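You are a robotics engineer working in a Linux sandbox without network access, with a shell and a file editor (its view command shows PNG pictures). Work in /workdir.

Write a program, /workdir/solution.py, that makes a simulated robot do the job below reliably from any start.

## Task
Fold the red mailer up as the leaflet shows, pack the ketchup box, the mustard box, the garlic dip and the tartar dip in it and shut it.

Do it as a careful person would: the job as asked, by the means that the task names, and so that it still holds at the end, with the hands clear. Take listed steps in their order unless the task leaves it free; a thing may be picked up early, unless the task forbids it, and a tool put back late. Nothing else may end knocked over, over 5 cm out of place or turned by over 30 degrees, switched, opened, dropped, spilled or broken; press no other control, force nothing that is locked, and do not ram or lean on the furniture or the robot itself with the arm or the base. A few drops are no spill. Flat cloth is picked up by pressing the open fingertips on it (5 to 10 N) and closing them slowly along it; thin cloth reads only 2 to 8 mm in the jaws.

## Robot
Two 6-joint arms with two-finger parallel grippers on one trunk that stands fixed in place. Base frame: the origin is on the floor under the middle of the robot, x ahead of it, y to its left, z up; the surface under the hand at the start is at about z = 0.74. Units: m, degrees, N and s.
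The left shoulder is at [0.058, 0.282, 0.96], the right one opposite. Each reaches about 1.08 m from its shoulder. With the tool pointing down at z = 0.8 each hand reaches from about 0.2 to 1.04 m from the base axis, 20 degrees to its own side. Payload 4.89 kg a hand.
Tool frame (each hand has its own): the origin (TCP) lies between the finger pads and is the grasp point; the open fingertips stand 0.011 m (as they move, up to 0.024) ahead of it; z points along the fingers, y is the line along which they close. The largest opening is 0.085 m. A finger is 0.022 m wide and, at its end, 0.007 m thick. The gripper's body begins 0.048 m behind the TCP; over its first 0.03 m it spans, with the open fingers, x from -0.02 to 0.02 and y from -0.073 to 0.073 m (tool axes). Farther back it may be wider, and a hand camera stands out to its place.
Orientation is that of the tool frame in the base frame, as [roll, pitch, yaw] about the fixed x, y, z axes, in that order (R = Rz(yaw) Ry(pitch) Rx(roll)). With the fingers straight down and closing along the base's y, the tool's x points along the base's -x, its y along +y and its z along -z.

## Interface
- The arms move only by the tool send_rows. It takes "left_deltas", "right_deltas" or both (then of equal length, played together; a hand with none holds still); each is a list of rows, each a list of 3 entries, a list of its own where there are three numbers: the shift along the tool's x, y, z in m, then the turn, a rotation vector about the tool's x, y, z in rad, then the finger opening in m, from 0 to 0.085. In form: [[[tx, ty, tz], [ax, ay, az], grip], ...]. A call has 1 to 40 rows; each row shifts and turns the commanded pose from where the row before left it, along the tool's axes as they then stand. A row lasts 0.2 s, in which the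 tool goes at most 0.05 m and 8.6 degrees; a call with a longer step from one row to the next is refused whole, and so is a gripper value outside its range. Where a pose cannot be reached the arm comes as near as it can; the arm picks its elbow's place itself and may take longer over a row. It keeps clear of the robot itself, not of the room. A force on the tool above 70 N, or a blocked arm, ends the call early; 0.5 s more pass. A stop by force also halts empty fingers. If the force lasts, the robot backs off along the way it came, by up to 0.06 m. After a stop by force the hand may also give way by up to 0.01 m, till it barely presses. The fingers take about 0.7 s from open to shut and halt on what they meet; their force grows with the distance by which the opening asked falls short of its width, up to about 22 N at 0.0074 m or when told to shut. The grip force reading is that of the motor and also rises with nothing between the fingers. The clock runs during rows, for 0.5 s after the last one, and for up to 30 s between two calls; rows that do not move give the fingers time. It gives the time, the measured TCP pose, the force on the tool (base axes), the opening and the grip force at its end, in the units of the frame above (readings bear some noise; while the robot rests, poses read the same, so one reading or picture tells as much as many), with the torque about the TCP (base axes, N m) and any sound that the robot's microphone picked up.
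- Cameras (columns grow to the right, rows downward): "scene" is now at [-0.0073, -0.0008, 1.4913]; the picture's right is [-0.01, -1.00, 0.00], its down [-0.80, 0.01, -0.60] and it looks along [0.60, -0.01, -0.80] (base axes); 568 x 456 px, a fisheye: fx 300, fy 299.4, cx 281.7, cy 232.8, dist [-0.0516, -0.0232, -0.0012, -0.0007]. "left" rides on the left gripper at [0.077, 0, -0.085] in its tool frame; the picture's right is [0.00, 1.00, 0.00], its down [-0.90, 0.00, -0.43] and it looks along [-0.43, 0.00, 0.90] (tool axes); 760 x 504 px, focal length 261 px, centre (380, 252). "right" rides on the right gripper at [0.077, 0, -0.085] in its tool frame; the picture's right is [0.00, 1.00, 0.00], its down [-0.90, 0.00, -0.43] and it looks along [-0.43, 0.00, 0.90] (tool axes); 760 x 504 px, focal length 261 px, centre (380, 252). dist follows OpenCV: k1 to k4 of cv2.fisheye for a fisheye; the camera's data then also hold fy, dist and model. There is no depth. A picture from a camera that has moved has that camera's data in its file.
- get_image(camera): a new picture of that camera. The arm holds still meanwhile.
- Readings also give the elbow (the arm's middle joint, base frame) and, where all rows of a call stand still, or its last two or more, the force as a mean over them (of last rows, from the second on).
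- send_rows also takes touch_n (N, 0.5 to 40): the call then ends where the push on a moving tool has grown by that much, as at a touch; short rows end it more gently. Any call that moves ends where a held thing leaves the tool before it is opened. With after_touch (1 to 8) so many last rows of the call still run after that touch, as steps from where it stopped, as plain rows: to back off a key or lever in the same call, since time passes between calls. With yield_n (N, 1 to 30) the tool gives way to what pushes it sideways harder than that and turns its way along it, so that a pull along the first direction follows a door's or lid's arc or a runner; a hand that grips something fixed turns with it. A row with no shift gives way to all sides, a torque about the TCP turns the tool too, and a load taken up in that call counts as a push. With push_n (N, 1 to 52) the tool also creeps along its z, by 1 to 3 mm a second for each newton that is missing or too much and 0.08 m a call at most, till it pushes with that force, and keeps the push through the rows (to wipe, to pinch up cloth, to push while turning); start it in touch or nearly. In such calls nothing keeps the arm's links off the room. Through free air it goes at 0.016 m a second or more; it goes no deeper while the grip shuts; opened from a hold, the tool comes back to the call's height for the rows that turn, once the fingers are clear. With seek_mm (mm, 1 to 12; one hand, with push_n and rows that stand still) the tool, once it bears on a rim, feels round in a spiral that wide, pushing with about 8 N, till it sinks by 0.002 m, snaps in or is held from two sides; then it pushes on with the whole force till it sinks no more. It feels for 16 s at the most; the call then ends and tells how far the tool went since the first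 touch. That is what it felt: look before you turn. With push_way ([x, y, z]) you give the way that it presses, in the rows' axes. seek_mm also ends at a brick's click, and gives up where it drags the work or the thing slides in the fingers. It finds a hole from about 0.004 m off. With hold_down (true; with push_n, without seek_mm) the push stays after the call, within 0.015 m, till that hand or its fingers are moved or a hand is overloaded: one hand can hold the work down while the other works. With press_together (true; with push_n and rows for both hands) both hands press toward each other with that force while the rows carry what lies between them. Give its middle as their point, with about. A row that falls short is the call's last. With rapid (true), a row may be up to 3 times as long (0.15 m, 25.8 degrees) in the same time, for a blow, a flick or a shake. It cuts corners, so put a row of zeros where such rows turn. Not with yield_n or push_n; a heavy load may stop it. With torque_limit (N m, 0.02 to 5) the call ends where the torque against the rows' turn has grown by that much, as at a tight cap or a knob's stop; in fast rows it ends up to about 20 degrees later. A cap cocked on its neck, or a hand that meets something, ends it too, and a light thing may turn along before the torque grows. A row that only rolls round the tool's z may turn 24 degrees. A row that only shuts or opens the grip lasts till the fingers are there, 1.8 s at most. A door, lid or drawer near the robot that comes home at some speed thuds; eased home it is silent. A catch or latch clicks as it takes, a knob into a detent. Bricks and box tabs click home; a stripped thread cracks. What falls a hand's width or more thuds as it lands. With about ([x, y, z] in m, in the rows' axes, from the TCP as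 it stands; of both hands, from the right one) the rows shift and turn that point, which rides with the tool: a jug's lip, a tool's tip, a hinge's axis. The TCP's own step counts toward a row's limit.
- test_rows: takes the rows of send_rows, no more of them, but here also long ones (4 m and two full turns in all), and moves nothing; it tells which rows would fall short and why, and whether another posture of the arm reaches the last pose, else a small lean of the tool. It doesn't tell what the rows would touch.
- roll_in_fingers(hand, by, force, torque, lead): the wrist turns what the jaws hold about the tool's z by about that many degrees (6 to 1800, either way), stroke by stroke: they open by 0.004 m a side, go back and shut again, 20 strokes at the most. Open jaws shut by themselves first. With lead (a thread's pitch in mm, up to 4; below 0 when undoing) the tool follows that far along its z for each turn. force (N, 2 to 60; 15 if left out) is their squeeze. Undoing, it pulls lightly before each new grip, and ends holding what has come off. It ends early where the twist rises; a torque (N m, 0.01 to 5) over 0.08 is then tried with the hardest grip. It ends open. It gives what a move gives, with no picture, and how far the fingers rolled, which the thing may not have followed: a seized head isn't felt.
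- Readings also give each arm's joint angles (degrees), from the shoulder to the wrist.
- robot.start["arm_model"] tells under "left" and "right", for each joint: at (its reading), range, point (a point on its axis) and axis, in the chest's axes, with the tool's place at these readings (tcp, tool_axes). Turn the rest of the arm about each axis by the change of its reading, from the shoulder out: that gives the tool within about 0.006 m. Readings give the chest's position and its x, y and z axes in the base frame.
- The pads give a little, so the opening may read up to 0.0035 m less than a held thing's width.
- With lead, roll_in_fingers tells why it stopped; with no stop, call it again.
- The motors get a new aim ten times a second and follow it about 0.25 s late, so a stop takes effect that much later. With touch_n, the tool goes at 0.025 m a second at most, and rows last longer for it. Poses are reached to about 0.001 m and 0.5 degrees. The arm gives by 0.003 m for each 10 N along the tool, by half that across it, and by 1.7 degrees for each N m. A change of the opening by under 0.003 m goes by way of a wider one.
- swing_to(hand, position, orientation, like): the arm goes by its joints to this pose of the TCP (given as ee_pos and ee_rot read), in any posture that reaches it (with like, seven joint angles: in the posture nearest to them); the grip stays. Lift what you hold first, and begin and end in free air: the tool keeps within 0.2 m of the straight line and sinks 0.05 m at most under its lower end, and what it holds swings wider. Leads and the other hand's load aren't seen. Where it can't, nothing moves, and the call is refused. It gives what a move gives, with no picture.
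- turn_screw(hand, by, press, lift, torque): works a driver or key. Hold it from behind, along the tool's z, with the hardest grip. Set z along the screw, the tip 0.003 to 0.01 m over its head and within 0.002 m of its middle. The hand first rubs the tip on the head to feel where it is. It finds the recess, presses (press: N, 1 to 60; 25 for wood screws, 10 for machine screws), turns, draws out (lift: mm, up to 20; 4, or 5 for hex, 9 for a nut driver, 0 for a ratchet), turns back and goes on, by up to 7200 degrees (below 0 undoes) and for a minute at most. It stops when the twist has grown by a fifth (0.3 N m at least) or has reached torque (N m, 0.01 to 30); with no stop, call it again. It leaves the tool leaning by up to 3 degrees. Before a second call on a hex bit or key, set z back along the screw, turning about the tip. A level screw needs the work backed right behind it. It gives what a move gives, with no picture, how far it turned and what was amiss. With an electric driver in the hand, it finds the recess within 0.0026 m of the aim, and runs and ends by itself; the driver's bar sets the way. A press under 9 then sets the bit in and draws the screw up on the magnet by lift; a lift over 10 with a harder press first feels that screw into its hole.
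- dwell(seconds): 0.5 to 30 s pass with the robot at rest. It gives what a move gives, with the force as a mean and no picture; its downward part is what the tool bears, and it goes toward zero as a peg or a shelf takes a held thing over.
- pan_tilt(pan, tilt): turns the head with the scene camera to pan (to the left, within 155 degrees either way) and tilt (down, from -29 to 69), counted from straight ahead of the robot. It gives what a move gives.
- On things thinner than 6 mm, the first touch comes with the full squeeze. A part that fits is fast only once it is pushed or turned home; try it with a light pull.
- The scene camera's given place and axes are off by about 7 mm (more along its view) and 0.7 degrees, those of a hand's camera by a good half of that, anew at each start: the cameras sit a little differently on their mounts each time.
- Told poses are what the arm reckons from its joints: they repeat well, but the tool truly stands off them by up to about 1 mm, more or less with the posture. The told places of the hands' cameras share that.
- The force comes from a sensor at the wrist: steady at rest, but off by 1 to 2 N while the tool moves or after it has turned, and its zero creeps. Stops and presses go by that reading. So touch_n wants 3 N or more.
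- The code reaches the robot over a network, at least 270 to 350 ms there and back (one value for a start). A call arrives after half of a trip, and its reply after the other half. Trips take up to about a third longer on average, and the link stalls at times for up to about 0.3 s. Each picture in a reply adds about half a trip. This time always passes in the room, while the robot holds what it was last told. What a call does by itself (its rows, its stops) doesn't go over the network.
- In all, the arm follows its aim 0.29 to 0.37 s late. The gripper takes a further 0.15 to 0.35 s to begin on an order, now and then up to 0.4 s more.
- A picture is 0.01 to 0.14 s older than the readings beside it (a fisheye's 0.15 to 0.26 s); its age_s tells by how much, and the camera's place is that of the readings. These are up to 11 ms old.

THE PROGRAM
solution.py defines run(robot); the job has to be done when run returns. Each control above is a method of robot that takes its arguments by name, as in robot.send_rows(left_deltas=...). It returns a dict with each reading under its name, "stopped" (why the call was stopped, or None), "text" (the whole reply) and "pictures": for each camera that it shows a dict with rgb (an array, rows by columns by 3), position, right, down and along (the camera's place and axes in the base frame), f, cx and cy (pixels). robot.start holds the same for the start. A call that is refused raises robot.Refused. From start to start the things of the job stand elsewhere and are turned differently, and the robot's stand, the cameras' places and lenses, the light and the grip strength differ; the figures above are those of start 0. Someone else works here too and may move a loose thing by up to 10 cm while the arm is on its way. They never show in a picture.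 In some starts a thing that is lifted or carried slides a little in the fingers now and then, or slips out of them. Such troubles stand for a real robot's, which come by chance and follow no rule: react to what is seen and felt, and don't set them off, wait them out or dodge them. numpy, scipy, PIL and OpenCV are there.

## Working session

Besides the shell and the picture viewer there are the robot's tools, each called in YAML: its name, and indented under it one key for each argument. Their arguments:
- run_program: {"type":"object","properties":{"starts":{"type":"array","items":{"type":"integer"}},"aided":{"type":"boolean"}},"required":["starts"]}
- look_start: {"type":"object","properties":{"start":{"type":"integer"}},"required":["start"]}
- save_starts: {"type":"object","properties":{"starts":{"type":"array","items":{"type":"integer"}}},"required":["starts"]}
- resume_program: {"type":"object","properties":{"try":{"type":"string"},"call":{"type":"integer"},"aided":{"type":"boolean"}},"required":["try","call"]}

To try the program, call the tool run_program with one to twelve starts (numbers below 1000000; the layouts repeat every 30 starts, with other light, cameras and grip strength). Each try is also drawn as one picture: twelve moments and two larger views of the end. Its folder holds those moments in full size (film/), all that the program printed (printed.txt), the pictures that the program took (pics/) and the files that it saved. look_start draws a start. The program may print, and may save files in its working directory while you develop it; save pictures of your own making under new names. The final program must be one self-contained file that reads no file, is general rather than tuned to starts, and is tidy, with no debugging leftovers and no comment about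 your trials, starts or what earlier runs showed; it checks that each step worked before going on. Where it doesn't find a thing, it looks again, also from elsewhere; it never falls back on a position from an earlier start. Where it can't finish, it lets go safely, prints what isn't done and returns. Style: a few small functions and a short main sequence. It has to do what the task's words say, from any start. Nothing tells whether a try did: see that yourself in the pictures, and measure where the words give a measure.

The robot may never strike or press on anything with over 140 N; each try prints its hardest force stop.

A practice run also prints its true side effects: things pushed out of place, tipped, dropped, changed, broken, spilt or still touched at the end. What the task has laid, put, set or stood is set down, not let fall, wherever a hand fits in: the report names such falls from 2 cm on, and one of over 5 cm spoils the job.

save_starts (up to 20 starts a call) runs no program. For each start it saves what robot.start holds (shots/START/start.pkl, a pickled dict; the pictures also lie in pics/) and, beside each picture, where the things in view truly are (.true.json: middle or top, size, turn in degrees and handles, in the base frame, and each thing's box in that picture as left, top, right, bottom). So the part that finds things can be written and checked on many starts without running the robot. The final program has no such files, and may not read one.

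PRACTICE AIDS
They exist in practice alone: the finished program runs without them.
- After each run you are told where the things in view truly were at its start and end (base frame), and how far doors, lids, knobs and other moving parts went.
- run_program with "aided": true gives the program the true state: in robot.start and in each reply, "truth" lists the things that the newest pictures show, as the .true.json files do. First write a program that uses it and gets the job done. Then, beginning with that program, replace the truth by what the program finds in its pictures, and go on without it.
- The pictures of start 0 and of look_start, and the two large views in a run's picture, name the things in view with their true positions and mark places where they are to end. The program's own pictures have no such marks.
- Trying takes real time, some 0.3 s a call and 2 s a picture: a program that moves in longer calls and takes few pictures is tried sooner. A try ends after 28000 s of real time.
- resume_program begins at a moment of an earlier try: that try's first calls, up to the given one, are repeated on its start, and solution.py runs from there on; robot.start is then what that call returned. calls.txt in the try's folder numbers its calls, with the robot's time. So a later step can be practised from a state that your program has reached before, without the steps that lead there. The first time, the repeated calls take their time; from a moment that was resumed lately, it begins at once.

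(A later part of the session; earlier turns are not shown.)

```bash
cd /workdir && cat src/d_fold.py src/e_pack.py
```

```text
# ---------------------------------------------------------------- folding the walls

def hold(rig, h, tip, force=36):
    """Pins the card at that pose with shut fingers; the arm is a spring of about 3 N a mm."""
    rig.move({h: [tip + UP * 100, tip + UP * 14]})
    confirm(rig, OTHER[h])
    wanted = rig.force(h)[2] + force
    rig.move({h: tip + UP * (-force / 3)}, speed=25)
    rig.move({h: rig.at(h) + UP * np.clip((rig.force(h)[2] - wanted) / 3, -5, 5)}, speed=25)


def let_go(rig, *hands):
    rig.move({h: rig.at(h) + UP * max(30, 115 - rig.at(h).p[2]) for h in hands})


def on_face(point, normal, R):
    """Shut fingers whose side lies against a panel at that point."""
    return Tip(point + normal * (1.5 + abs(normal @ R[:, :2]) @ (11, 4.4)), R)


def raised(out, a):
    return out * cos(a) + UP * sin(a)


def skim(rig, h, tip, inward):
    """Sets the fingertips beside the card, just clear of the table, whose height they first feel on the card."""
    rig.move({h: tip + inward + UP * 8}, speed=40)
    sag = rig.at(h).p[2] - rig.measured(h).p[2]
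    rig.move({h: tip + inward}, speed=25)
    rise = rig.measured(h).p[2] - tip.p[2] + sag - 2
    rig.move({h: [tip + inward + UP * 7, tip + UP * 7, tip + UP * rise]}, speed=30)
    return rise


def lift_edge(rig, h, hinge, out, length, camera, bite, to=90):
    """Presses a fingertip on the cut edge of a flat panel and takes it up by friction."""
    R = leaning(out, -1, camera)

    def at(r, z):
        return Tip(hinge + out * (r + 11) + UP * (z + 0.2), R)

    rig.move({h: [at(length + 7, 100), at(length - 15, 14)]})
    z = skim(rig, h, at(length + 6, 0), out * -26)
    idle, r = rig.force(h), length - bite / 3.2
    for _ in range(4):
        rig.move({h: at(r, z)}, speed=15)
        lacking = bite - (rig.force(h) - idle) @ out
        if lacking < 1.5 or r < length - 9:
            break
        r -= lacking / 2.8
    angles = np.r_[2, 5:30:5, 30:to + 1:10]
    radii = r - np.interp(angles, (10, 30, 60), (0, 1.2, 2))
    rig.move({h: [at(r * cos(a) + 1.5 * sin(a), 1.5 + r * sin(a) - 1.5 * cos(a)) for a, r in zip(angles, radii)]}, speed=50)
    rig.move({h: [at(10, length + 20), at(70, length + 20)]})


def overfold(rig, h, hinge, out, R, start, to):
    """Pushes a wall far past upright, so that it springs back to about upright."""
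    def at(a):
        return on_face(hinge + UP * 1.5 + raised(out, a) * 55, raised(out, a - 90), R)

    rig.move({h: [at(a) for a in np.linspace(start, 130, 11)]}, speed=100)
    rig.move({h: [at(a) for a in np.linspace(140, to, 4)]}, speed=50)
    rig.move({h: [at(a) for a in np.linspace(to - 10, 65, 8)]}, speed=100)


def lift_flap(rig):
    """Bends the tuck flap up, which lets a finger under the lid."""
    hold(rig, 'right', Tip(U * 160 + UP * 6.5, leaning(unit((-2, -1, 0)), 35, -V)), 26)
    lift_edge(rig, 'left', U * 264.9, U, 62.5, -U, bite=13, to=100)
    let_go(rig, *HANDS)


def fold_back(rig):
    """Hooks the lid up under its flap, then pushes the back wall over from behind."""
    def hook(a):
        r = np.interp(a, (3.5, 8, 12, 18, 25, 90), (227, 222, 216, 212, 210, 206))
        return Tip((77.5, 80, -8.5) + raised(U, a) * r, leaning(V, 50, -U))

    hold(rig, 'right', Tip(np.array([-30, -10, 6.5]), leaning(unit((-2, -1, 0)), 35, -V)), 24)
    if rig.mailer['back'] < 20:
        rig.move({'left': [hook(3.5) + (-60, 130, 130), hook(3.5) + (0, 35, 30)]})
        rig.move({'left': [hook(3.5) + V * 35] + [hook(a) for a in (3.5, 8, 12, 18, *range(25, 111, 5))]}, speed=100)
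        rig.move({'left': [hook(110) + (0, 30, 30), hook(110) + (100, 130, 30)]})
    R = leaning(U, 5, V)
    rig.move({'left': [Tip(np.array(p), R) for p in ((310, 230, 100), (318, 50, 25))]})
    overfold(rig, 'left', U * 66.5 + V * 50, U, leaning(U, 40, V), 25, 168)
    rig.move({'left': [Tip(np.array(p), R) for p in ((250, 50, 100), (230, 230, 200))], 'right': rig.at('right') + (0, 0, 40)})


def hold_for_front(rig, v):
    hold(rig, 'left', Tip(np.array([20, v, 5.5]), leaning(V, 35, -U - V * 0.2)), 40)


def lift_front(rig):
    hold_for_front(rig, -42)
    lift_edge(rig, 'right', U * -66.5 - V * 80, -U, 69, -U, bite=13)
    let_go(rig, *HANDS)


def fold_front(rig):
    hold_for_front(rig, -5)
    rig.move({'right': [Tip(np.array([-150, -85, z]), DOWN) for z in (110, 35)]})
    overfold(rig, 'right', U * -66.5 - V * 85, -U, leaning(-U, 10, -U), 40, 170)
    let_go(rig, *HANDS)


def hold_floor(rig, h):
    hold(rig, h, Tip(OUT[h] * 50 + UP * 4.9, leaning(OUT[h], 10, OUT[h])))


def fold_ears(rig, h):
    """Sweeps the two ears on a hand's side far in, so that they spring back to about square."""
    out = OUT[h]

    def at(end, a):
        R = turn(np.cross(end, UP), 15) @ leaning(out, np.interp(a, (50, 110), (50, 25)), -U)
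        return on_face(end * 66.5 + out * 105 + UP * 15 + (out * cos(a) - end * sin(a)) * 43, end * cos(a) + out * sin(a), R)

    hold_floor(rig, OTHER[h])
    for name, end in (('front', -U), ('back', U)):
        if rig.mailer[f'{h} {name} ear'] < 65:
            first = Tip(end * 130 + out * 148 + UP * 15, at(end, 0).R)
            rig.move({h: [first + (out * 45 + UP * 80 - end * 130), first + (out * 45 + UP * 40), first + out * 30, first]
                      + [at(end, a) for a in range(0, 91, 15)]}, speed=150)
            rig.move({h: [at(end, a) for a in range(105, 166, 15)]}, speed=100)
            rig.move({h: [at(end, a) for a in (145, 125, 100, 75)] + [at(end, 75) + (out * 30 + UP * 70)]})
    let_go(rig, *HANDS)


def lift_inner(rig, h):
    hold_floor(rig, OTHER[h])
    lift_edge(rig, h, OUT[h] * 184, OUT[h], 67, OUT[h], bite=10)
    let_go(rig, *HANDS)


def raise_outer(rig, h):
    """Grips the inner wall upright and carries the outer wall up by it."""
    out = OUT[h]

    def at(v, z, w):
        return Tip(out * v + UP * z, DOWN, w)

    hold_floor(rig, OTHER[h])
    rig.move({h: [at(212, 90, 70), at(212, 24, 70), at(190, 40, 60), at(184, 48, 20), at(184, 48, 0)]}, speed=150)
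    rig.move({h: [at(108.3, 42, 0) + raised(out, a) * 75.7 for a in range(10, 81, 10)]}, speed=70)
    rig.grip([h], 20)
    rig.move({h: [at(160, 135, 65), at(200, 150, 65)]}, speed=80)
    let_go(rig, OTHER[h])


def steady_end_walls(rig, h):
    """Presses a side's two ears down between the jaws, which draws the front and back walls upright."""
    def at(z, w, u=0):
        return Tip(U * u + OUT[h] * 109 + UP * z, axes(-UP, OUT[h]), w)

    behind = np.interp(rig.mailer['back'], (40, 60), (33, 0))
    rig.move({h: [at(130, 85, behind), at(82, 85, behind)]})
    confirm(rig, OTHER[h])
    rig.move({h: [at(75, 85, behind), at(75, 85), at(74, 75), at(70, 55), at(65, 40), at(61, 32), at(58, 32)]}, speed=10)


def on_wall(h, u):
    """Shut fingertips across the top of a rolled side wall."""
    return Tip(U * u + OUT[h] * 112.5 + UP * 72, leaning(U, 6, -OUT[h]))


def seat_side(rig, h):
    hold(rig, h, on_wall(h, 0), 28)
    let_go(rig, h)


def roll_side(rig, h):
    """Creases the inner wall over the ears, forks both walls upright and presses the tabs into their slots."""
    out, other = OUT[h], OTHER[h]

    def thumb(v, z):
        return Tip(out * v + UP * z + raised(out, -25) * 5, leaning(out, 25, -U))

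    def fork(v, z, lean, w):
        return Tip(out * v + UP * z - raised(out, -lean) * w / 2, leaning(out, lean, -U), w)

    def pinch(v, z, w):
        return Tip(U * 5 + out * v + UP * z, leaning(-U, 22, -U), w)

    if rig.mailer[f'{other} outer'] > 80:
        hold_floor(rig, other)
    else:
        steady_end_walls(rig, other)
    rig.move({h: [thumb(*p) for p in ((260, 110), (230, 48), (180, 54), (150, 74), (125, 82), (108, 85))]}, speed=150)
    rig.move({h: [thumb(*p) for p in ((99, 85), (95, 82), (92, 77), (90.3, 71.5), (90, 66.5))]}, speed=25)
    rig.move({h: [thumb(92, 80), thumb(110, 100), thumb(200, 110)]}, speed=150)
    rig.move({h: [fork(*p, 45, 60) for p in ((250, 80), (230, 38), (190, 38), (160, 46), (130, 52), (111.5, 55))]}, speed=100)
    rig.move({h: [fork(111, 55, 20, 55), fork(110, 50, 0, 47), fork(110, 35, 0, 40)]}, speed=40, spin=30)
    if rig.force(h)[2] > 30:
        raise Failed('the inner wall does not come down')
    rig.move({other: [rig.at(other) + UP * 120, rig.at(other) + (UP * 140 - out * 120)]}, speed=120)
    rig.move({h: [pinch(91, 33, 40), pinch(95, 25, 30), pinch(100, 20, 20), pinch(104, 20, 10)]}, speed=20, spin=20)
    rig.grip([h], 0)
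    rig.grip([h], 6)
    clicks = rig.clicks
    for z in (8, 4, 1, *range(-2, -15, -2)):
        rig.move({h: pinch(104, z, 6)}, speed=20)
        if rig.clicks >= clicks + 2 or rig.force(h)[2] > 52:
            break
    rig.move({h: pinch(104, 13, 6)}, speed=30)
    w = 40 if rig.clicks > clicks else 85
    rig.grip([h], w)
    rig.move({h: pinch(104, 115, w)}, speed=80)


# ---------------------------------------------------------------- packing

def sauce(colour, height, length, width=None):
    outline = ([(u * length / 2, v * width / 2) for u, v in ((-1, -1), (-1, 1), (1, 1), (1, -1))] if width else
               [(length / 2 * cos(a), length / 2 * sin(a)) for a in range(0, 360, 18)])
    return Shape({'body': (None, None, outline)}, height, colour, stride=6)


# Each sauce: its shape, its width in the jaws, and its place in the mailer.
SAUCES = {'ketchup box': (sauce('red', 20, 75, 50), 50, (2, -33)),
          'mustard box': (sauce('yellow', 21, 110, 28), 28, (4, 22)),
          'garlic dip': (sauce('green', 16, 52), 51.5, (34, 34)),
          'tartar dip': (sauce('blue', 16, 52), 51.5, (-25, 34))}
SAUCE_SLACK = {'x': 10, 'y': 10, 'z': 8, 'yaw': 8}
GRIP_DEPTH = 12.5


def blobs(view, shape):
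    """Rough states of all the patches of a sauce's colour and size."""
    mask = np.uint8(sample(view.colour[shape.colour], view.project(GROUND + UP * 22), -1) > 0)
    area = cv2.contourArea(np.float32(shape.panels['body'][2]))
    for patch in cv2.findContours(cv2.dilate(mask, np.ones((2, 2))), cv2.RETR_EXTERNAL, cv2.CHAIN_APPROX_NONE)[0]:
        (x, y), (a, b), yaw = cv2.minAreaRect(np.float32(GROUND[patch[:, 0, 1], patch[:, 0, 0], :2]))
        if 0.6 < a * b / area < 2.5:
            yield {'x': x, 'y': y, 'z': TABLE + 26, 'yaw': yaw + 90 * (b > a)}


def labelled(view, shape, item):
    """Whether lettering shows on its top. Glare hides it, and the leaflet's drawings have none."""
    middle = np.array([(u, v, 0) for u in np.linspace(-0.6, 0.6, 21) for v in np.linspace(-0.5, 0.5, 13)])
    middle[:, :2] *= np.max(shape.panels['body'][2], 0)
    pixels = view.project([item[k] for k in 'xyz'] + middle @ turn(UP, item['yaw']).T)
    return np.log(sample(np.mean(view.camera['rgb'], -1), pixels, 0) + 10).std() > 0.11


def find_sauce(rig, shape):
    """Looks from one place after another, beside the mailer and above it, till two views agree on the sauce."""
    views, found = [], []
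    for u, v in ((0, -400), (0, -540), (-110, -470), (-90, -300), (0, -190), (0, -50), (110, -330), (110, -470), (30, -680)):
        rig.move({'right': Tip(np.array([u, v, 280]), DOWN, 85)})
        views.append(rig.view('right'))
        for pair in ([view, views[-1]] for view in views[:-1]):
            for item in (fit(shape, pair, blob, SAUCE_SLACK, (8, 5, 3)) for view in pair for blob in blobs(view, shape)):
                if 12 < item['z'] - TABLE < 55:
                    doubt = 0 if all(labelled(view, shape, item) for view in pair) else 0.25
                    found.append((agreement(shape, pair, item) - doubt, item, pair))
        best, item, pair = max(found, key=lambda f: f[0], default=(0, None, None))
        if best > 0.89 - 0.03 * len(views):
            return item, pair
    raise Failed('it is not in sight')


def grasp_at(rig, item, w):
    """The grip across a sauce, with the wrist leaning toward the hand's camera."""
    frame, origin = rig.frame()
    camera = turn(UP, wrap(item['yaw'] - rig.mailer['yaw'], 180)) @ -U
    return Tip(frame.T @ ([item[k] for k in 'xyz'] - origin) - UP * GRIP_DEPTH, leaning(camera, item.get('lean', 0), camera), w)


def choose_grasp(rig, shape, item, view):
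    """The sauce with the turn and the lean of a grip within reach. A lean keeps the hand off the lid."""
    yaws = [item['yaw']]
    if len(shape.panels['body'][2]) > 4:
        yaws = sorted(rig.mailer['yaw'] + np.array([0, 30, -30, 60, -60, -85]), key=lambda yaw: clutter(view, shape, item, yaw))
    for trial in ({**item, 'yaw': yaw, 'lean': lean} for lean in (10, 2, -6) for yaw in yaws):
        grasp = grasp_at(rig, trial, 60)
        if rig.reaches('right', [grasp + UP * 200, grasp + (-10, 0, -5)]):
            return trial
    raise Failed('it is out of reach')


def lower(rig, tip):
    """Takes the right hand down to a pose, feeling its way, and gives how far above it the hand ended."""
    rig.move({'right': tip}, speed=25, touch=5)
    return rig.at('right').p[2] - tip.p[2]


def pick(rig, shape, width, item, views):
    grasp = grasp_at(rig, item, width + 15)
    rig.move({'right': [grasp + UP * 200, grasp + UP * (32 if abs(grasp.p[1]) > 150 else 85)]})
    close = rig.view('right')
    item = fit(shape, [*views, close], item, SAUCE_SLACK, (8, 5, 3))
    if agreement(shape, [close], item, 5) < 0.45:
        raise Failed('it has been moved')
    grasp = grasp_at(rig, item, width + 15)
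    rig.move({'right': grasp + UP * 24}, speed=60)
    short = lower(rig, grasp)
    if short > 7:
        raise Failed('something is in the way of the fingers')
    # A grip that reads too wide has caught the tray's rim as well, and is taken again higher up.
    for rise in (0, 3, 6, 8)[int(short > 0.1):]:
        rig.move({'right': grasp + UP * rise}, speed=25)
        rig.grip(['right'], width, squeeze=True)
        if rig.at('right').w < width + 1.5:
            return grasp.p - rig.at('right').p
        rig.grip(['right'], grasp.w)
    raise Failed('the jaws catch something else with it')


def clutter(view, shape, item, yaw):
    """How much of other sauces shows where the fingers would go down beside a dip."""
    spots = [(u, side * v, 0) for u in (-14, 0, 14) for v in (36, 46) for side in (1, -1)]
    pixels = view.project([item[k] for k in 'xyz'] + np.array(spots) @ turn(UP, yaw).T)
    return sum((sample(c, pixels, -1) > 0).sum() for k, c in view.colour.items() if k not in ('wood', shape.colour))


def slippage(rig, shape, offset):
    """Where the grip point of the held sauce now is from the fingertips."""
    frame, origin = rig.frame()
    held = rig.at('right')
    x, y, z = origin + frame @ (held.p + offset + UP * GRIP_DEPTH)
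    views = [rig.view('right')]
    item = fit(shape, views, {'x': x, 'y': y, 'z': z, 'yaw': rig.mailer['yaw']}, {'x': 8, 'y': 1, 'z': 4}, (24, 14, 7, 4))
    seen = (grasp_at(rig, item, 0).p - held.p) * (1, 0, 1)
    distinct = shape.colour != MAILER.colour and agreement(shape, views, item, 5) > 0.4
    return seen if distinct and np.linalg.norm(seen - offset) > 6 else offset


def set_down(rig, spot):
    """Lowers the held sauce till it stands and lets it go."""
    rig.move({'right': [spot + UP * 82, spot + UP * 30]}, speed=80)
    if lower(rig, spot + UP * -5) > 32:
        raise Failed('something is under it')
    rig.move({'right': rig.at('right') + UP * 1.5}, speed=40)
    rig.grip(['right'], spot.w + 7)
    rig.move({'right': [rig.at('right') + UP * z for z in (5, 20, 110)]}, speed=120)


def pack(rig, name):
    """Takes a sauce from wherever it lies to its place in the mailer."""
    shape, width, place = SAUCES[name]
    item, views = find_sauce(rig, shape)
    item = choose_grasp(rig, shape, item, views[0])
    offset = pick(rig, shape, width, item, views)
    home = rig.at('right')
    spot = Tip(np.array([*place, 23.5 - GRIP_DEPTH]), leaning(-U, item['lean'], -U), home.w, True)
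    offset = spot.R @ home.R.T @ offset
    try:
        beside = replace(spot, p=np.array([0, -190, 62])) if home.p[1] < -190 else home + UP * 48
        rig.move({'right': [home + UP * 48, beside, beside + UP * 40, spot + UP * 92]}, speed=120)
        confirm(rig, 'left')
        set_down(rig, spot + -slippage(rig, shape, offset))
    except Failed:
        if rig.holds('right'):
            rig.move({'right': [rig.at('right') + UP * 60, home + UP * 110]})
            set_down(rig, home)
        raise


def make_room(rig):
    """Pushes the two boxes together and aside, but not into the way of the lid's wing."""
    def at(v, z):
        return Tip(np.array([3, v, z]), leaning(-U, 10, -U))

    rig.move({'right': [at(56, 130), at(56, 35)]})
    lower(rig, at(56, 10))
    rig.move({'right': rig.at('right') + V * -56}, speed=40)
    rig.move({'right': [rig.at('right') + (0, 5, z) for z in (3, 110)]})


def is_packed(rig, name):
    """Whether the sauce shows on the mailer's floor: by its colour, or by its label if it is red itself."""
    views, colour = look(rig), SAUCES[name][0].colour
    frame, origin = rig.frame()
    floor = origin + np.array([(u, v, 23) for u in range(-54, 58, 2) for v in range(-92, 93, 2)]) @ frame.T
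    maps = [-view.colour[colour] if colour == MAILER.colour else view.colour[colour] for view in views]
    return max(np.mean(sample(m, view.project(floor), -1) > 0) for view, m in zip(views, maps)) > 0.012
```

```bash
cd /workdir && cat src/f_shut.py src/g_main.py; cat dev/dbg.py dev/t1.py mkdrop.py sm.sh
```

```text
# ---------------------------------------------------------------- shutting

def lid_hinge(mailer):
    return U * 66.5 + UP * 1.5 + raised(U, mailer['back']) * 68.8


def lid_gape(mailer):
    return 180 - mailer['back'] - mailer['lid']


def on_lid(rig, gape):
    point = lid_hinge(rig.mailer) + raised(-U, gape) * 112 + raised(-U, gape + 90) * 1.5
    return Tip(point + (11, 20, 0), leaning(V, 10, -U))


def leave_wing(rig, h):
    rig.grip([h], 14)
    clear = rig.at(h).back(40)
    rig.move({h: clear}, speed=60)
    rig.move({h: [clear + (OUT[h] * 50 + UP * 10), Tip(U * -30 + OUT[h] * 200 + UP * 200, DOWN)]})


def fold_wings(rig):
    """Both hands fold the wings and lead them into the box; the left one then presses the lid to keep them there."""
    m = rig.mailer

    def at(h, gape, fold, w, squeeze=False):
        along = raised(-U, gape)
        across = OUT[h] * cos(fold) + raised(-U, gape - 90) * sin(fold)
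        point = lid_hinge(m) + along * 88 + OUT[h] * 97 + across * 36
        return Tip(point, axes(-along * cos(25) - across * sin(25), across), w, squeeze)

    gape = lid_gape(m)
    tipped = min(gape, 80)
    first = {h: at(h, gape, m[f'{h} wing'], 60) for h in HANDS}
    rig.move({h: [Tip(OUT[h] * 230 + UP * 235, axes(-UP, OUT[h]), 60), first[h].back(80) + OUT[h] * 15, first[h].back(55)] for h in HANDS})
    confirm(rig, 'scene')
    rig.move({h: [first[h], replace(first[h], w=15), replace(first[h], w=3)] for h in HANDS}, speed=60)
    rig.grip(HANDS, 3, squeeze=True)
    rig.move({h: [at(h, gape + (tipped - gape) * t, 92 * t + m[f'{h} wing'] * (1 - t), 3, True) + UP * 3 * t
                  for t in np.linspace(0, 1, 10)] for h in HANDS}, spin=30)
    # As the lid comes down, the box slides away from the robot and squares up, which leaves the wrists room.
    m.update(x=610, yaw=-2)
    rig.move({h: at(h, 54, 92, 3, True) + UP * 6 for h in HANDS}, speed=40)
    rig.move({h: at(h, 50, 92, 3, True) + UP * 2 for h in HANDS}, speed=20)
    leave_wing(rig, 'left')
    rig.move({'left': [on_lid(rig, 52) + UP * 60, on_lid(rig, 58)]})
    rig.move({'left': on_lid(rig, 52)}, speed=30)
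    leave_wing(rig, 'right')
    rig.move({'left': [on_lid(rig, a) for a in np.linspace(48, 18, 9)]}, speed=40)
    rig.move({'left': [on_lid(rig, a) for a in np.linspace(24, 54, 6)] + [on_lid(rig, 54) + UP * 30]}, speed=50)


def on_flap(rig, gape, fold):
    return lid_hinge(rig.mailer) + raised(-U, gape) * 129.6 + raised(-U, gape - fold) * 30


def lift_lid(rig):
    """Hooks a finger under the flap and lifts the lid till the flap can swing past the front wall."""
    def hook(gape):
        return Tip(on_flap(rig, gape, rig.mailer['flap']) + (0, 75, -8), leaning(V, 65, -U))

    first = hook(lid_gape(rig.mailer) - 8)
    rig.move({'left': [first + (0, 60, 60), first + V * 50]})
    rig.move({'left': [first, hook(30), hook(42), hook(42) + V * 60, hook(42) + (0, 60, 50)]}, speed=60)


def tuck_flap(rig):
    """One hand pins a side wall while the other pushes the flap in behind the front wall."""
    def at(gape, fold):
        return on_face(on_flap(rig, gape, fold) + (3, -25, 0), raised(-U, gape - fold + 90), leaning(-U, 22, V))

    if lid_gape(rig.mailer) < 29:
        lift_lid(rig)
        look(rig, {'lid': 56, 'flap': 42})
    gape, fold = lid_gape(rig.mailer), rig.mailer['flap']
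    hold(rig, 'right', on_wall('right', 36), 30)
    rig.move({'left': [at(gape + 3, fold) + UP * 50, at(gape + 6, fold)]})
    rig.move({'left': [at(gape + (35 - gape) * t, fold + (110 - fold) * t) for t in np.linspace(0, 1, 7)]}, speed=40)
    rig.move({'left': [at(28, 110), at(23, 108), at(16, 97)]}, speed=40)
    rig.move({'left': [rig.at('left') + (-20, 0, z) for z in (5, 65)]})
    rig.move({'right': [rig.at('right') + UP * 30, rig.at('right') + (-30, -40, 110)]})


def press_lid(rig):
    rig.move({'left': on_lid(rig, 32)})
    confirm(rig, 'right')
    rig.move({'left': [on_lid(rig, a) for a in (20, 10, 4, -1)]}, speed=30)
    rig.move({'left': on_lid(rig, 30)}, speed=50)


# ---------------------------------------------------------------- the job

TRIES = 4


def recover(rig):
    """Opens whatever the fingers hold and takes both hands straight out, the lower one last."""
    for h in sorted(HANDS, key=lambda h: -rig.at(h).p[2]):
        w = rig.tcp(h).w
        with suppress(Failed):
            rig.grip([h], w + 12 if 1.5 < w < 70 else w)
        if rig.at(h).p[2] < 190:
            with suppress(Failed):
                rig.move({h: rig.at(h).back(50)}, speed=80)
            with suppress(Failed):
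                let_go(rig, h)


def persist(rig, action, *args, worked=None):
    """Repeats an action till a look shows that it worked or, with no such check, till it runs through."""
    for _ in range(TRIES):
        trouble = None
        try:
            action(rig, *args)
        except Failed as failure:
            trouble = failure
            recover(rig)
        if worked() if worked else not trouble:
            return
    raise Failed(f"{' '.join([action.__name__, *args])}: {trouble or 'it does not stay'}")


def fold(rig, action, *args, usual, least):
    """A folding step: the angles at which it usually leaves the creases, and the least that will do."""
    def worked():
        look(rig, usual)
        return all(rig.mailer[k] >= a for k, a in least.items())

    persist(rig, action, *args, worked=worked)


def both(name, angle):
    return {f'{h} {name}': angle for h in HANDS}


def fold_box(rig):
    persist(rig, lay_out)
    fold(rig, lift_flap, usual={'flap': 48}, least={'flap': 33})
    fold(rig, fold_back, usual={'back': 79, 'lid': -18, 'flap': 38, **both('back ear', -27)}, least={'back': 70})
    fold(rig, lift_front, usual={'front': 42}, least={'front': 28})
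    fold(rig, fold_front, usual={'front': 85, **both('front ear', -35)}, least={'front': 75})
    for h, front, back in (('left', 83, 73), ('right', 78, 62)):
        ears = [f'{h} front ear', f'{h} back ear']
        fold(rig, fold_ears, h, usual={**dict.fromkeys(ears, 84), 'front': front, 'back': back}, least=dict.fromkeys(ears, 65))
    for h in HANDS:
        outer, top, inner = f'{h} outer', f'{h} top', f'{h} inner'
        fold(rig, lift_inner, h, usual={inner: 38}, least={inner: 25})
        fold(rig, raise_outer, h, usual={outer: 39, inner: 34}, least={outer: 27})
        fold(rig, roll_side, h, usual={outer: 90, top: 81, inner: 99, 'front': 85, 'back': 84}, least={outer: 83})
    for h in HANDS:
        fold(rig, seat_side, h, usual={f'{h} outer': 90, f'{h} top': 87, f'{h} inner': 93}, least={f'{h} outer': 83})


def pack_sauces(rig):
    for name in SAUCES:
        persist(rig, pack, name, worked=lambda: is_packed(rig, name))
        if name == 'mustard box':
            persist(rig, make_room)


def shut_box(rig):
    fold(rig, fold_wings, usual={'lid': 56, 'back': 86, **both('wing', 88)}, least={'lid': 35, **both('wing', 75)})
    fold(rig, tuck_flap, usual={'lid': 78, 'flap': 92}, least={'lid': 66, 'flap': 75})
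    fold(rig, press_lid, usual={'lid': 95, 'flap': 85}, least={'lid': 90, 'flap': 70})


def run(robot):
    rig = Rig(robot)
    to_do = {'folding the mailer up': fold_box, 'packing the sauces': pack_sauces, 'shutting the mailer': shut_box}
    try:
        for name, stage in list(to_do.items()):
            stage(rig)
            del to_do[name]
        print('The mailer is folded, packed and shut.')
    except Failed as failure:
        recover(rig)
        print(f"Not done: {', '.join(to_do)} ({failure}).")


# ================= dev only
import builtins,time as _time
def LOG(*a):
    with open('log.txt','a') as f: builtins.print(*a,file=f)
_TAG=[None]; _T={}; _N=[0]; _told={}; _t0=_time.time()
_NAMES={'front':'front wall','back':'back wall','lid':'lid','flap':'tuck flap'}
for _h in HANDS: _NAMES.update({f'{_h} front ear':f'{_h} front ear',f'{_h} back ear':f'{_h} back ear',f'{_h} wing':f'{_h} lid wing',f'{_h} outer':f'{_h} outer wall',f'{_h} top':f'{_h} wall top',f'{_h} inner':f'{_h} inner wall'})
def _ab(k): return ''.join(x[0] for x in _NAMES.get(k,k).split()).upper()
def _r(v,n=0): return str(np.round(v,n).tolist() if n else np.round(v).astype(int).tolist()).replace(' ','')
class _Spy:
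    def __init__(s,r): s.r=r; s.start=r.start; s.Refused=r.Refused; s.note(r.start)
    def note(s,o):
        for t in o.get('truth',[]): _T[t['name'].replace('red mailer ','')]=t
    def __getattr__(s,k):
        def f(**kw):
            o=getattr(s.r,k)(**kw); _N[0]+=1; s.note(o); return o
        return f
def _diff(rig):
    out=[]
    for k,t in _T.items():
        if 'now' in t: k=_ab(k); v=round(t['now'])
        elif k=='red mailer' or 'box' in k or 'dip' in k:
            v=[round(c*1000) for c in t['centre']]+[round(t['yaw'])+90*(k=='red mailer'),round(t['tilt'])]; k='M' if k=='red mailer' else k[:3]
        else: continue
        if np.abs(np.array(v)-_told.get(k,0)).max()>1.5: out.append(f'{k}={_r(v)}'); _told[k]=v
    return ' '.join(sorted(out))
_send=Rig.send
def _send2(s,poses,**o):
    import sys
    tag=_TAG[0] or sys._getframe(2).f_code.co_name; _TAG[0]=None
    try: return _send(s,poses,**o)
    finally:
        t=f"#{_N[0]} {s.reply['time_s']:.0f}s {tag}"
        for h in HANDS:
            m=s.measured(h)
            if h in poses[0]: t+=f" |{h[0]}{_r(m.p)}{'z%.1f'%m.p[2] if m.p[2]<7 else ''} w{m.w:.0f} F{_r(s.force(h))}"
            elif np.linalg.norm(s.force(h))>7: t+=f" ({h[0]}{_r(s.force(h))})"
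        extra=[l for l in s.reply['text'].split('\n') if l and not l.startswith(('time_s','left_','right_','chest','head','left joints','right joints','stops so far'))]
        LOG(t,*['TOUCH' if 'as was asked' in e else '!!'+e.split('; the comm')[0].split('(the read')[0].replace('approached as far as the arm can','')[:150] for e in extra],_diff(s))
Rig.send=_send2
def _err(st):
    if 'red mailer' not in _T: return ''
    m=_T['red mailer']; e=_r([st['x']-m['centre'][0]*1e3,st['y']-m['centre'][1]*1e3,wrap(st['yaw']-m['yaw']-90)],1)
    return 'err'+e+' '+' '.join(f"{_ab(k)}{st[k]-_T[n]['now']:+.0f}" for k,n in _NAMES.items() if n in _T and abs(st[k]-_T[n]['now'])>2.5)
def _spy(name,after):
    f=globals()[name]
    def g(rig,*a,**k):
        try: r=f(rig,*a,**k)
        except Failed as e: LOG(f'** #{_N[0]}',name,'FAILED',e); raise
        after(rig,r,*a); return r
    g.__name__=name; globals()[name]=g
def _state(rig): return _r([rig.mailer[k] for k in('x','y','yaw')],1)+' '+' '.join(f'{_ab(k)}{rig.mailer[k]:.0f}' for k in CREASES if rig.mailer[k])
def _save(rig):
    with open('states.txt','a') as f: builtins.print(repr((_N[0],{k:float(v) for k,v in rig.mailer.items()},{k:float(v) for k,v in rig.mounts.items()},_T)),file=f)
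def _looked(rig,views,*a): LOG(f'@@ #{_N[0]} real{_time.time()-_t0:.0f}',_state(rig),'ag%.2f'%agreement(MAILER,views,rig.mailer),_err(rig.mailer)); _save(rig)
_spy('look',_looked); _spy('survey',_looked)
_spy('calibrate',lambda rig,r:(LOG('@@ cal',_err(rig.mailer),_r(list(rig.mounts.values()),1)),_save(rig)))
def _conf(rig,v,*a):
    st=fit(MAILER,[v],rig.mailer,POSE_SLACK,(14,7,4)); LOG('   confirm ag%.2f'%agreement(MAILER,[v],st),_r([st[k]-rig.mailer[k] for k in POSE_SLACK],1))
_spy('confirm',_conf)
_init=Rig.__init__
Rig.__init__=lambda s,robot:_init(s,_Spy(robot))
def _item(rig,r,shape):
    it=r[0]; t=[_T.get(k) for k,v in SAUCES.items() if v[0] is shape][0]
    LOG('   found',_r([it[k] for k in('x','y','z','yaw')]),'ag%.2f'%agreement(shape,r[1],it),t and 'err'+_r([it['x']-t['centre'][0]*1e3,it['y']-t['centre'][1]*1e3,it['z']-t['foot_top_z'][1]*1e3,wrap(it['yaw']-t['yaw'],180)],1))
_spy('find_sauce',_item)
_spy('slippage',lambda rig,r,sh,o:LOG('   slippage',_r(o,1),'->',_r(r,1)))
_read=read_mailer
def read_mailer(views,state,expected):
    import pickle
    pics=[(v.name,{**v.camera,'rgb':cv2.imencode('.png',np.asarray(v.camera['rgb']))[1]}) for v in views]
    with open(f'look{_N[0]:03d}.pkl','wb') as f: pickle.dump((pics,dict(views[0].mounts),dict(state),dict(expected),dict(_T)),f)
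    return _read(views,state,expected)
_spy('pack',lambda *a:None)
_spy('is_packed',lambda rig,r,n:LOG('packed',r,n))
for _n in 'lay_out lift_flap fold_back lift_front fold_front fold_ears lift_inner raise_outer roll_side make_room fold_wings tuck_flap press_lid'.split(): _spy(_n,lambda *a:None)
TRIES=3
"""mkdrop.py '{layout:(item,v),...}' -> dev/drop.py (aided only)"""
import sys,glob,json
sc=eval(sys.argv[1]); tab=[]
for n,x in sc.items():
    c=[t for t in json.load(open(glob.glob(f'shots/{n}/pics/*scene.true.json')[0]))['things'] if t['name']=='red mailer'][0]['centre']
    tab.append((c[:2],x))
open('dev/drop.py','w').write(f'''
_SC=[]; _run=run
def run(robot):
    c=[t for t in robot.start['truth'] if t['name']=='red mailer'][0]['centre'][:2]
    _SC.append(min({tab!r},key=lambda t:np.hypot(*np.subtract(t[0],c)))[1]); LOG('** scenario',_SC); _run(robot)
'''+open('dev/drop0.py').read())
#!/bin/bash
# summary of a batch: sm.sh 058
cd /workdir; date +%T; for d in runs/$1_*; do echo "== $d looks $(grep -c '^@@ #' $d/log.txt) $(tail -1 $d/printed.txt | cut -c1-200)"; grep -e '!!' -e '^\*\*' -e 'packed F' $d/log.txt | grep -v -e 'heard: click, click' | cut -c1-230 | head -${2:-12}; done
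```

```bash
cd /workdir && cut -c1-260 runs/080_start58/log.txt | head -30; ls runs/080_start58 runs/080_start58/film
```

```text
** scenario [('tar', -60)]
#1 4s survey |l[480,330,300] w85 F[0,0,-1] |r[480,-130,300] w85 F[0,1,0] M=[570,299,741,117,0] gar=[619,-142,758,164,0] ket=[580,-271,758,-106,0] mus=[501,-239,758,-106,0] tar=[538,-119,758,164,0]
@@ #5 real19 [569.8,298.1,117.4]  ag0.98 err[-0.2,-0.9,0.4] 
#6 15s slide_blank |l[91,-190,16] w0 F[0,2,-2] |r[-91,191,15] w0 F[0,1,2] 
   confirm ag0.93 [0.3,-0.5,-0.0]
#8 18s slide_blank |l[84,-182,3]z3.0 w0 F[2,1,3] |r[-84,181,3]z2.6 w0 F[-3,3,7] 
#9 25s slide_blank |l[-62,-146,3]z3.3 w0 F[4,1,4] |r[36,240,2]z2.4 w0 F[-4,0,8] M=[536,262,741,80,0]
#10 27s slide_blank |l[-61,-158,121] w0 F[0,2,-2] |r[36,253,121] w0 F[0,0,1] 
#11 28s survey |l[738,316,229] w0 F[-2,-1,-2] |r[329,214,203] w0 F[0,-1,1] !!right hand out of reach, : row 3 (row 3: the arm would meet the other arm; short by 0.025 m and 0.0 degrees) 
** #11 survey FAILED out of reach
** #11 lay_out FAILED out of reach
#12 29s recover |l[738,316,228] w0 F[-2,-1,-2] 
#13 30s recover |r[329,214,203] w0 F[0,0,1] 
#14 32s survey |l[738,316,252] w0 F[-2,-2,-2] |r[330,214,216] w0 F[0,0,1] !!right hand out of reach, : row 1 (row 1: the arm would meet the other arm; short by 0.019 m and 0.0 degrees) 
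** #14 survey FAILED out of reach
** #14 lay_out FAILED out of reach
#15 33s recover |l[738,316,252] w0 F[-2,-2,-2] 
#16 34s recover |r[330,214,217] w0 F[0,0,1] 
#17 35s survey |l[739,316,268] w0 F[-2,-1,-2] |r[330,214,222] w0 F[0,0,1] !!right hand out of reach, : row 1 (row 1: the arm would meet the other arm; short by 0.022 m and 0.0 degrees) 
** #17 survey FAILED out of reach
** #17 lay_out FAILED out of reach
#18 36s recover |l[739,316,268] w0 F[-2,-2,-2] 
#19 38s recover |r[330,214,222] w0 F[0,0,2] 
#20 39s recover |l[739,316,268] w0 F[-2,-2,-2] 
#21 40s recover |r[330,214,222] w0 F[0,0,1] 
runs/080_start58:
calls.txt
film
film.png
log.txt
pics
printed.txt
solution.py
states.txt

runs/080_start58/film:
00_0s.png
01_5s.png
02_5s.png
03_5s.png
04_15s.png
05_15s.png
06_15s.png
07_25s.png
08_30s.png
09_36s.png
10_36s.png
11_40s.png
```

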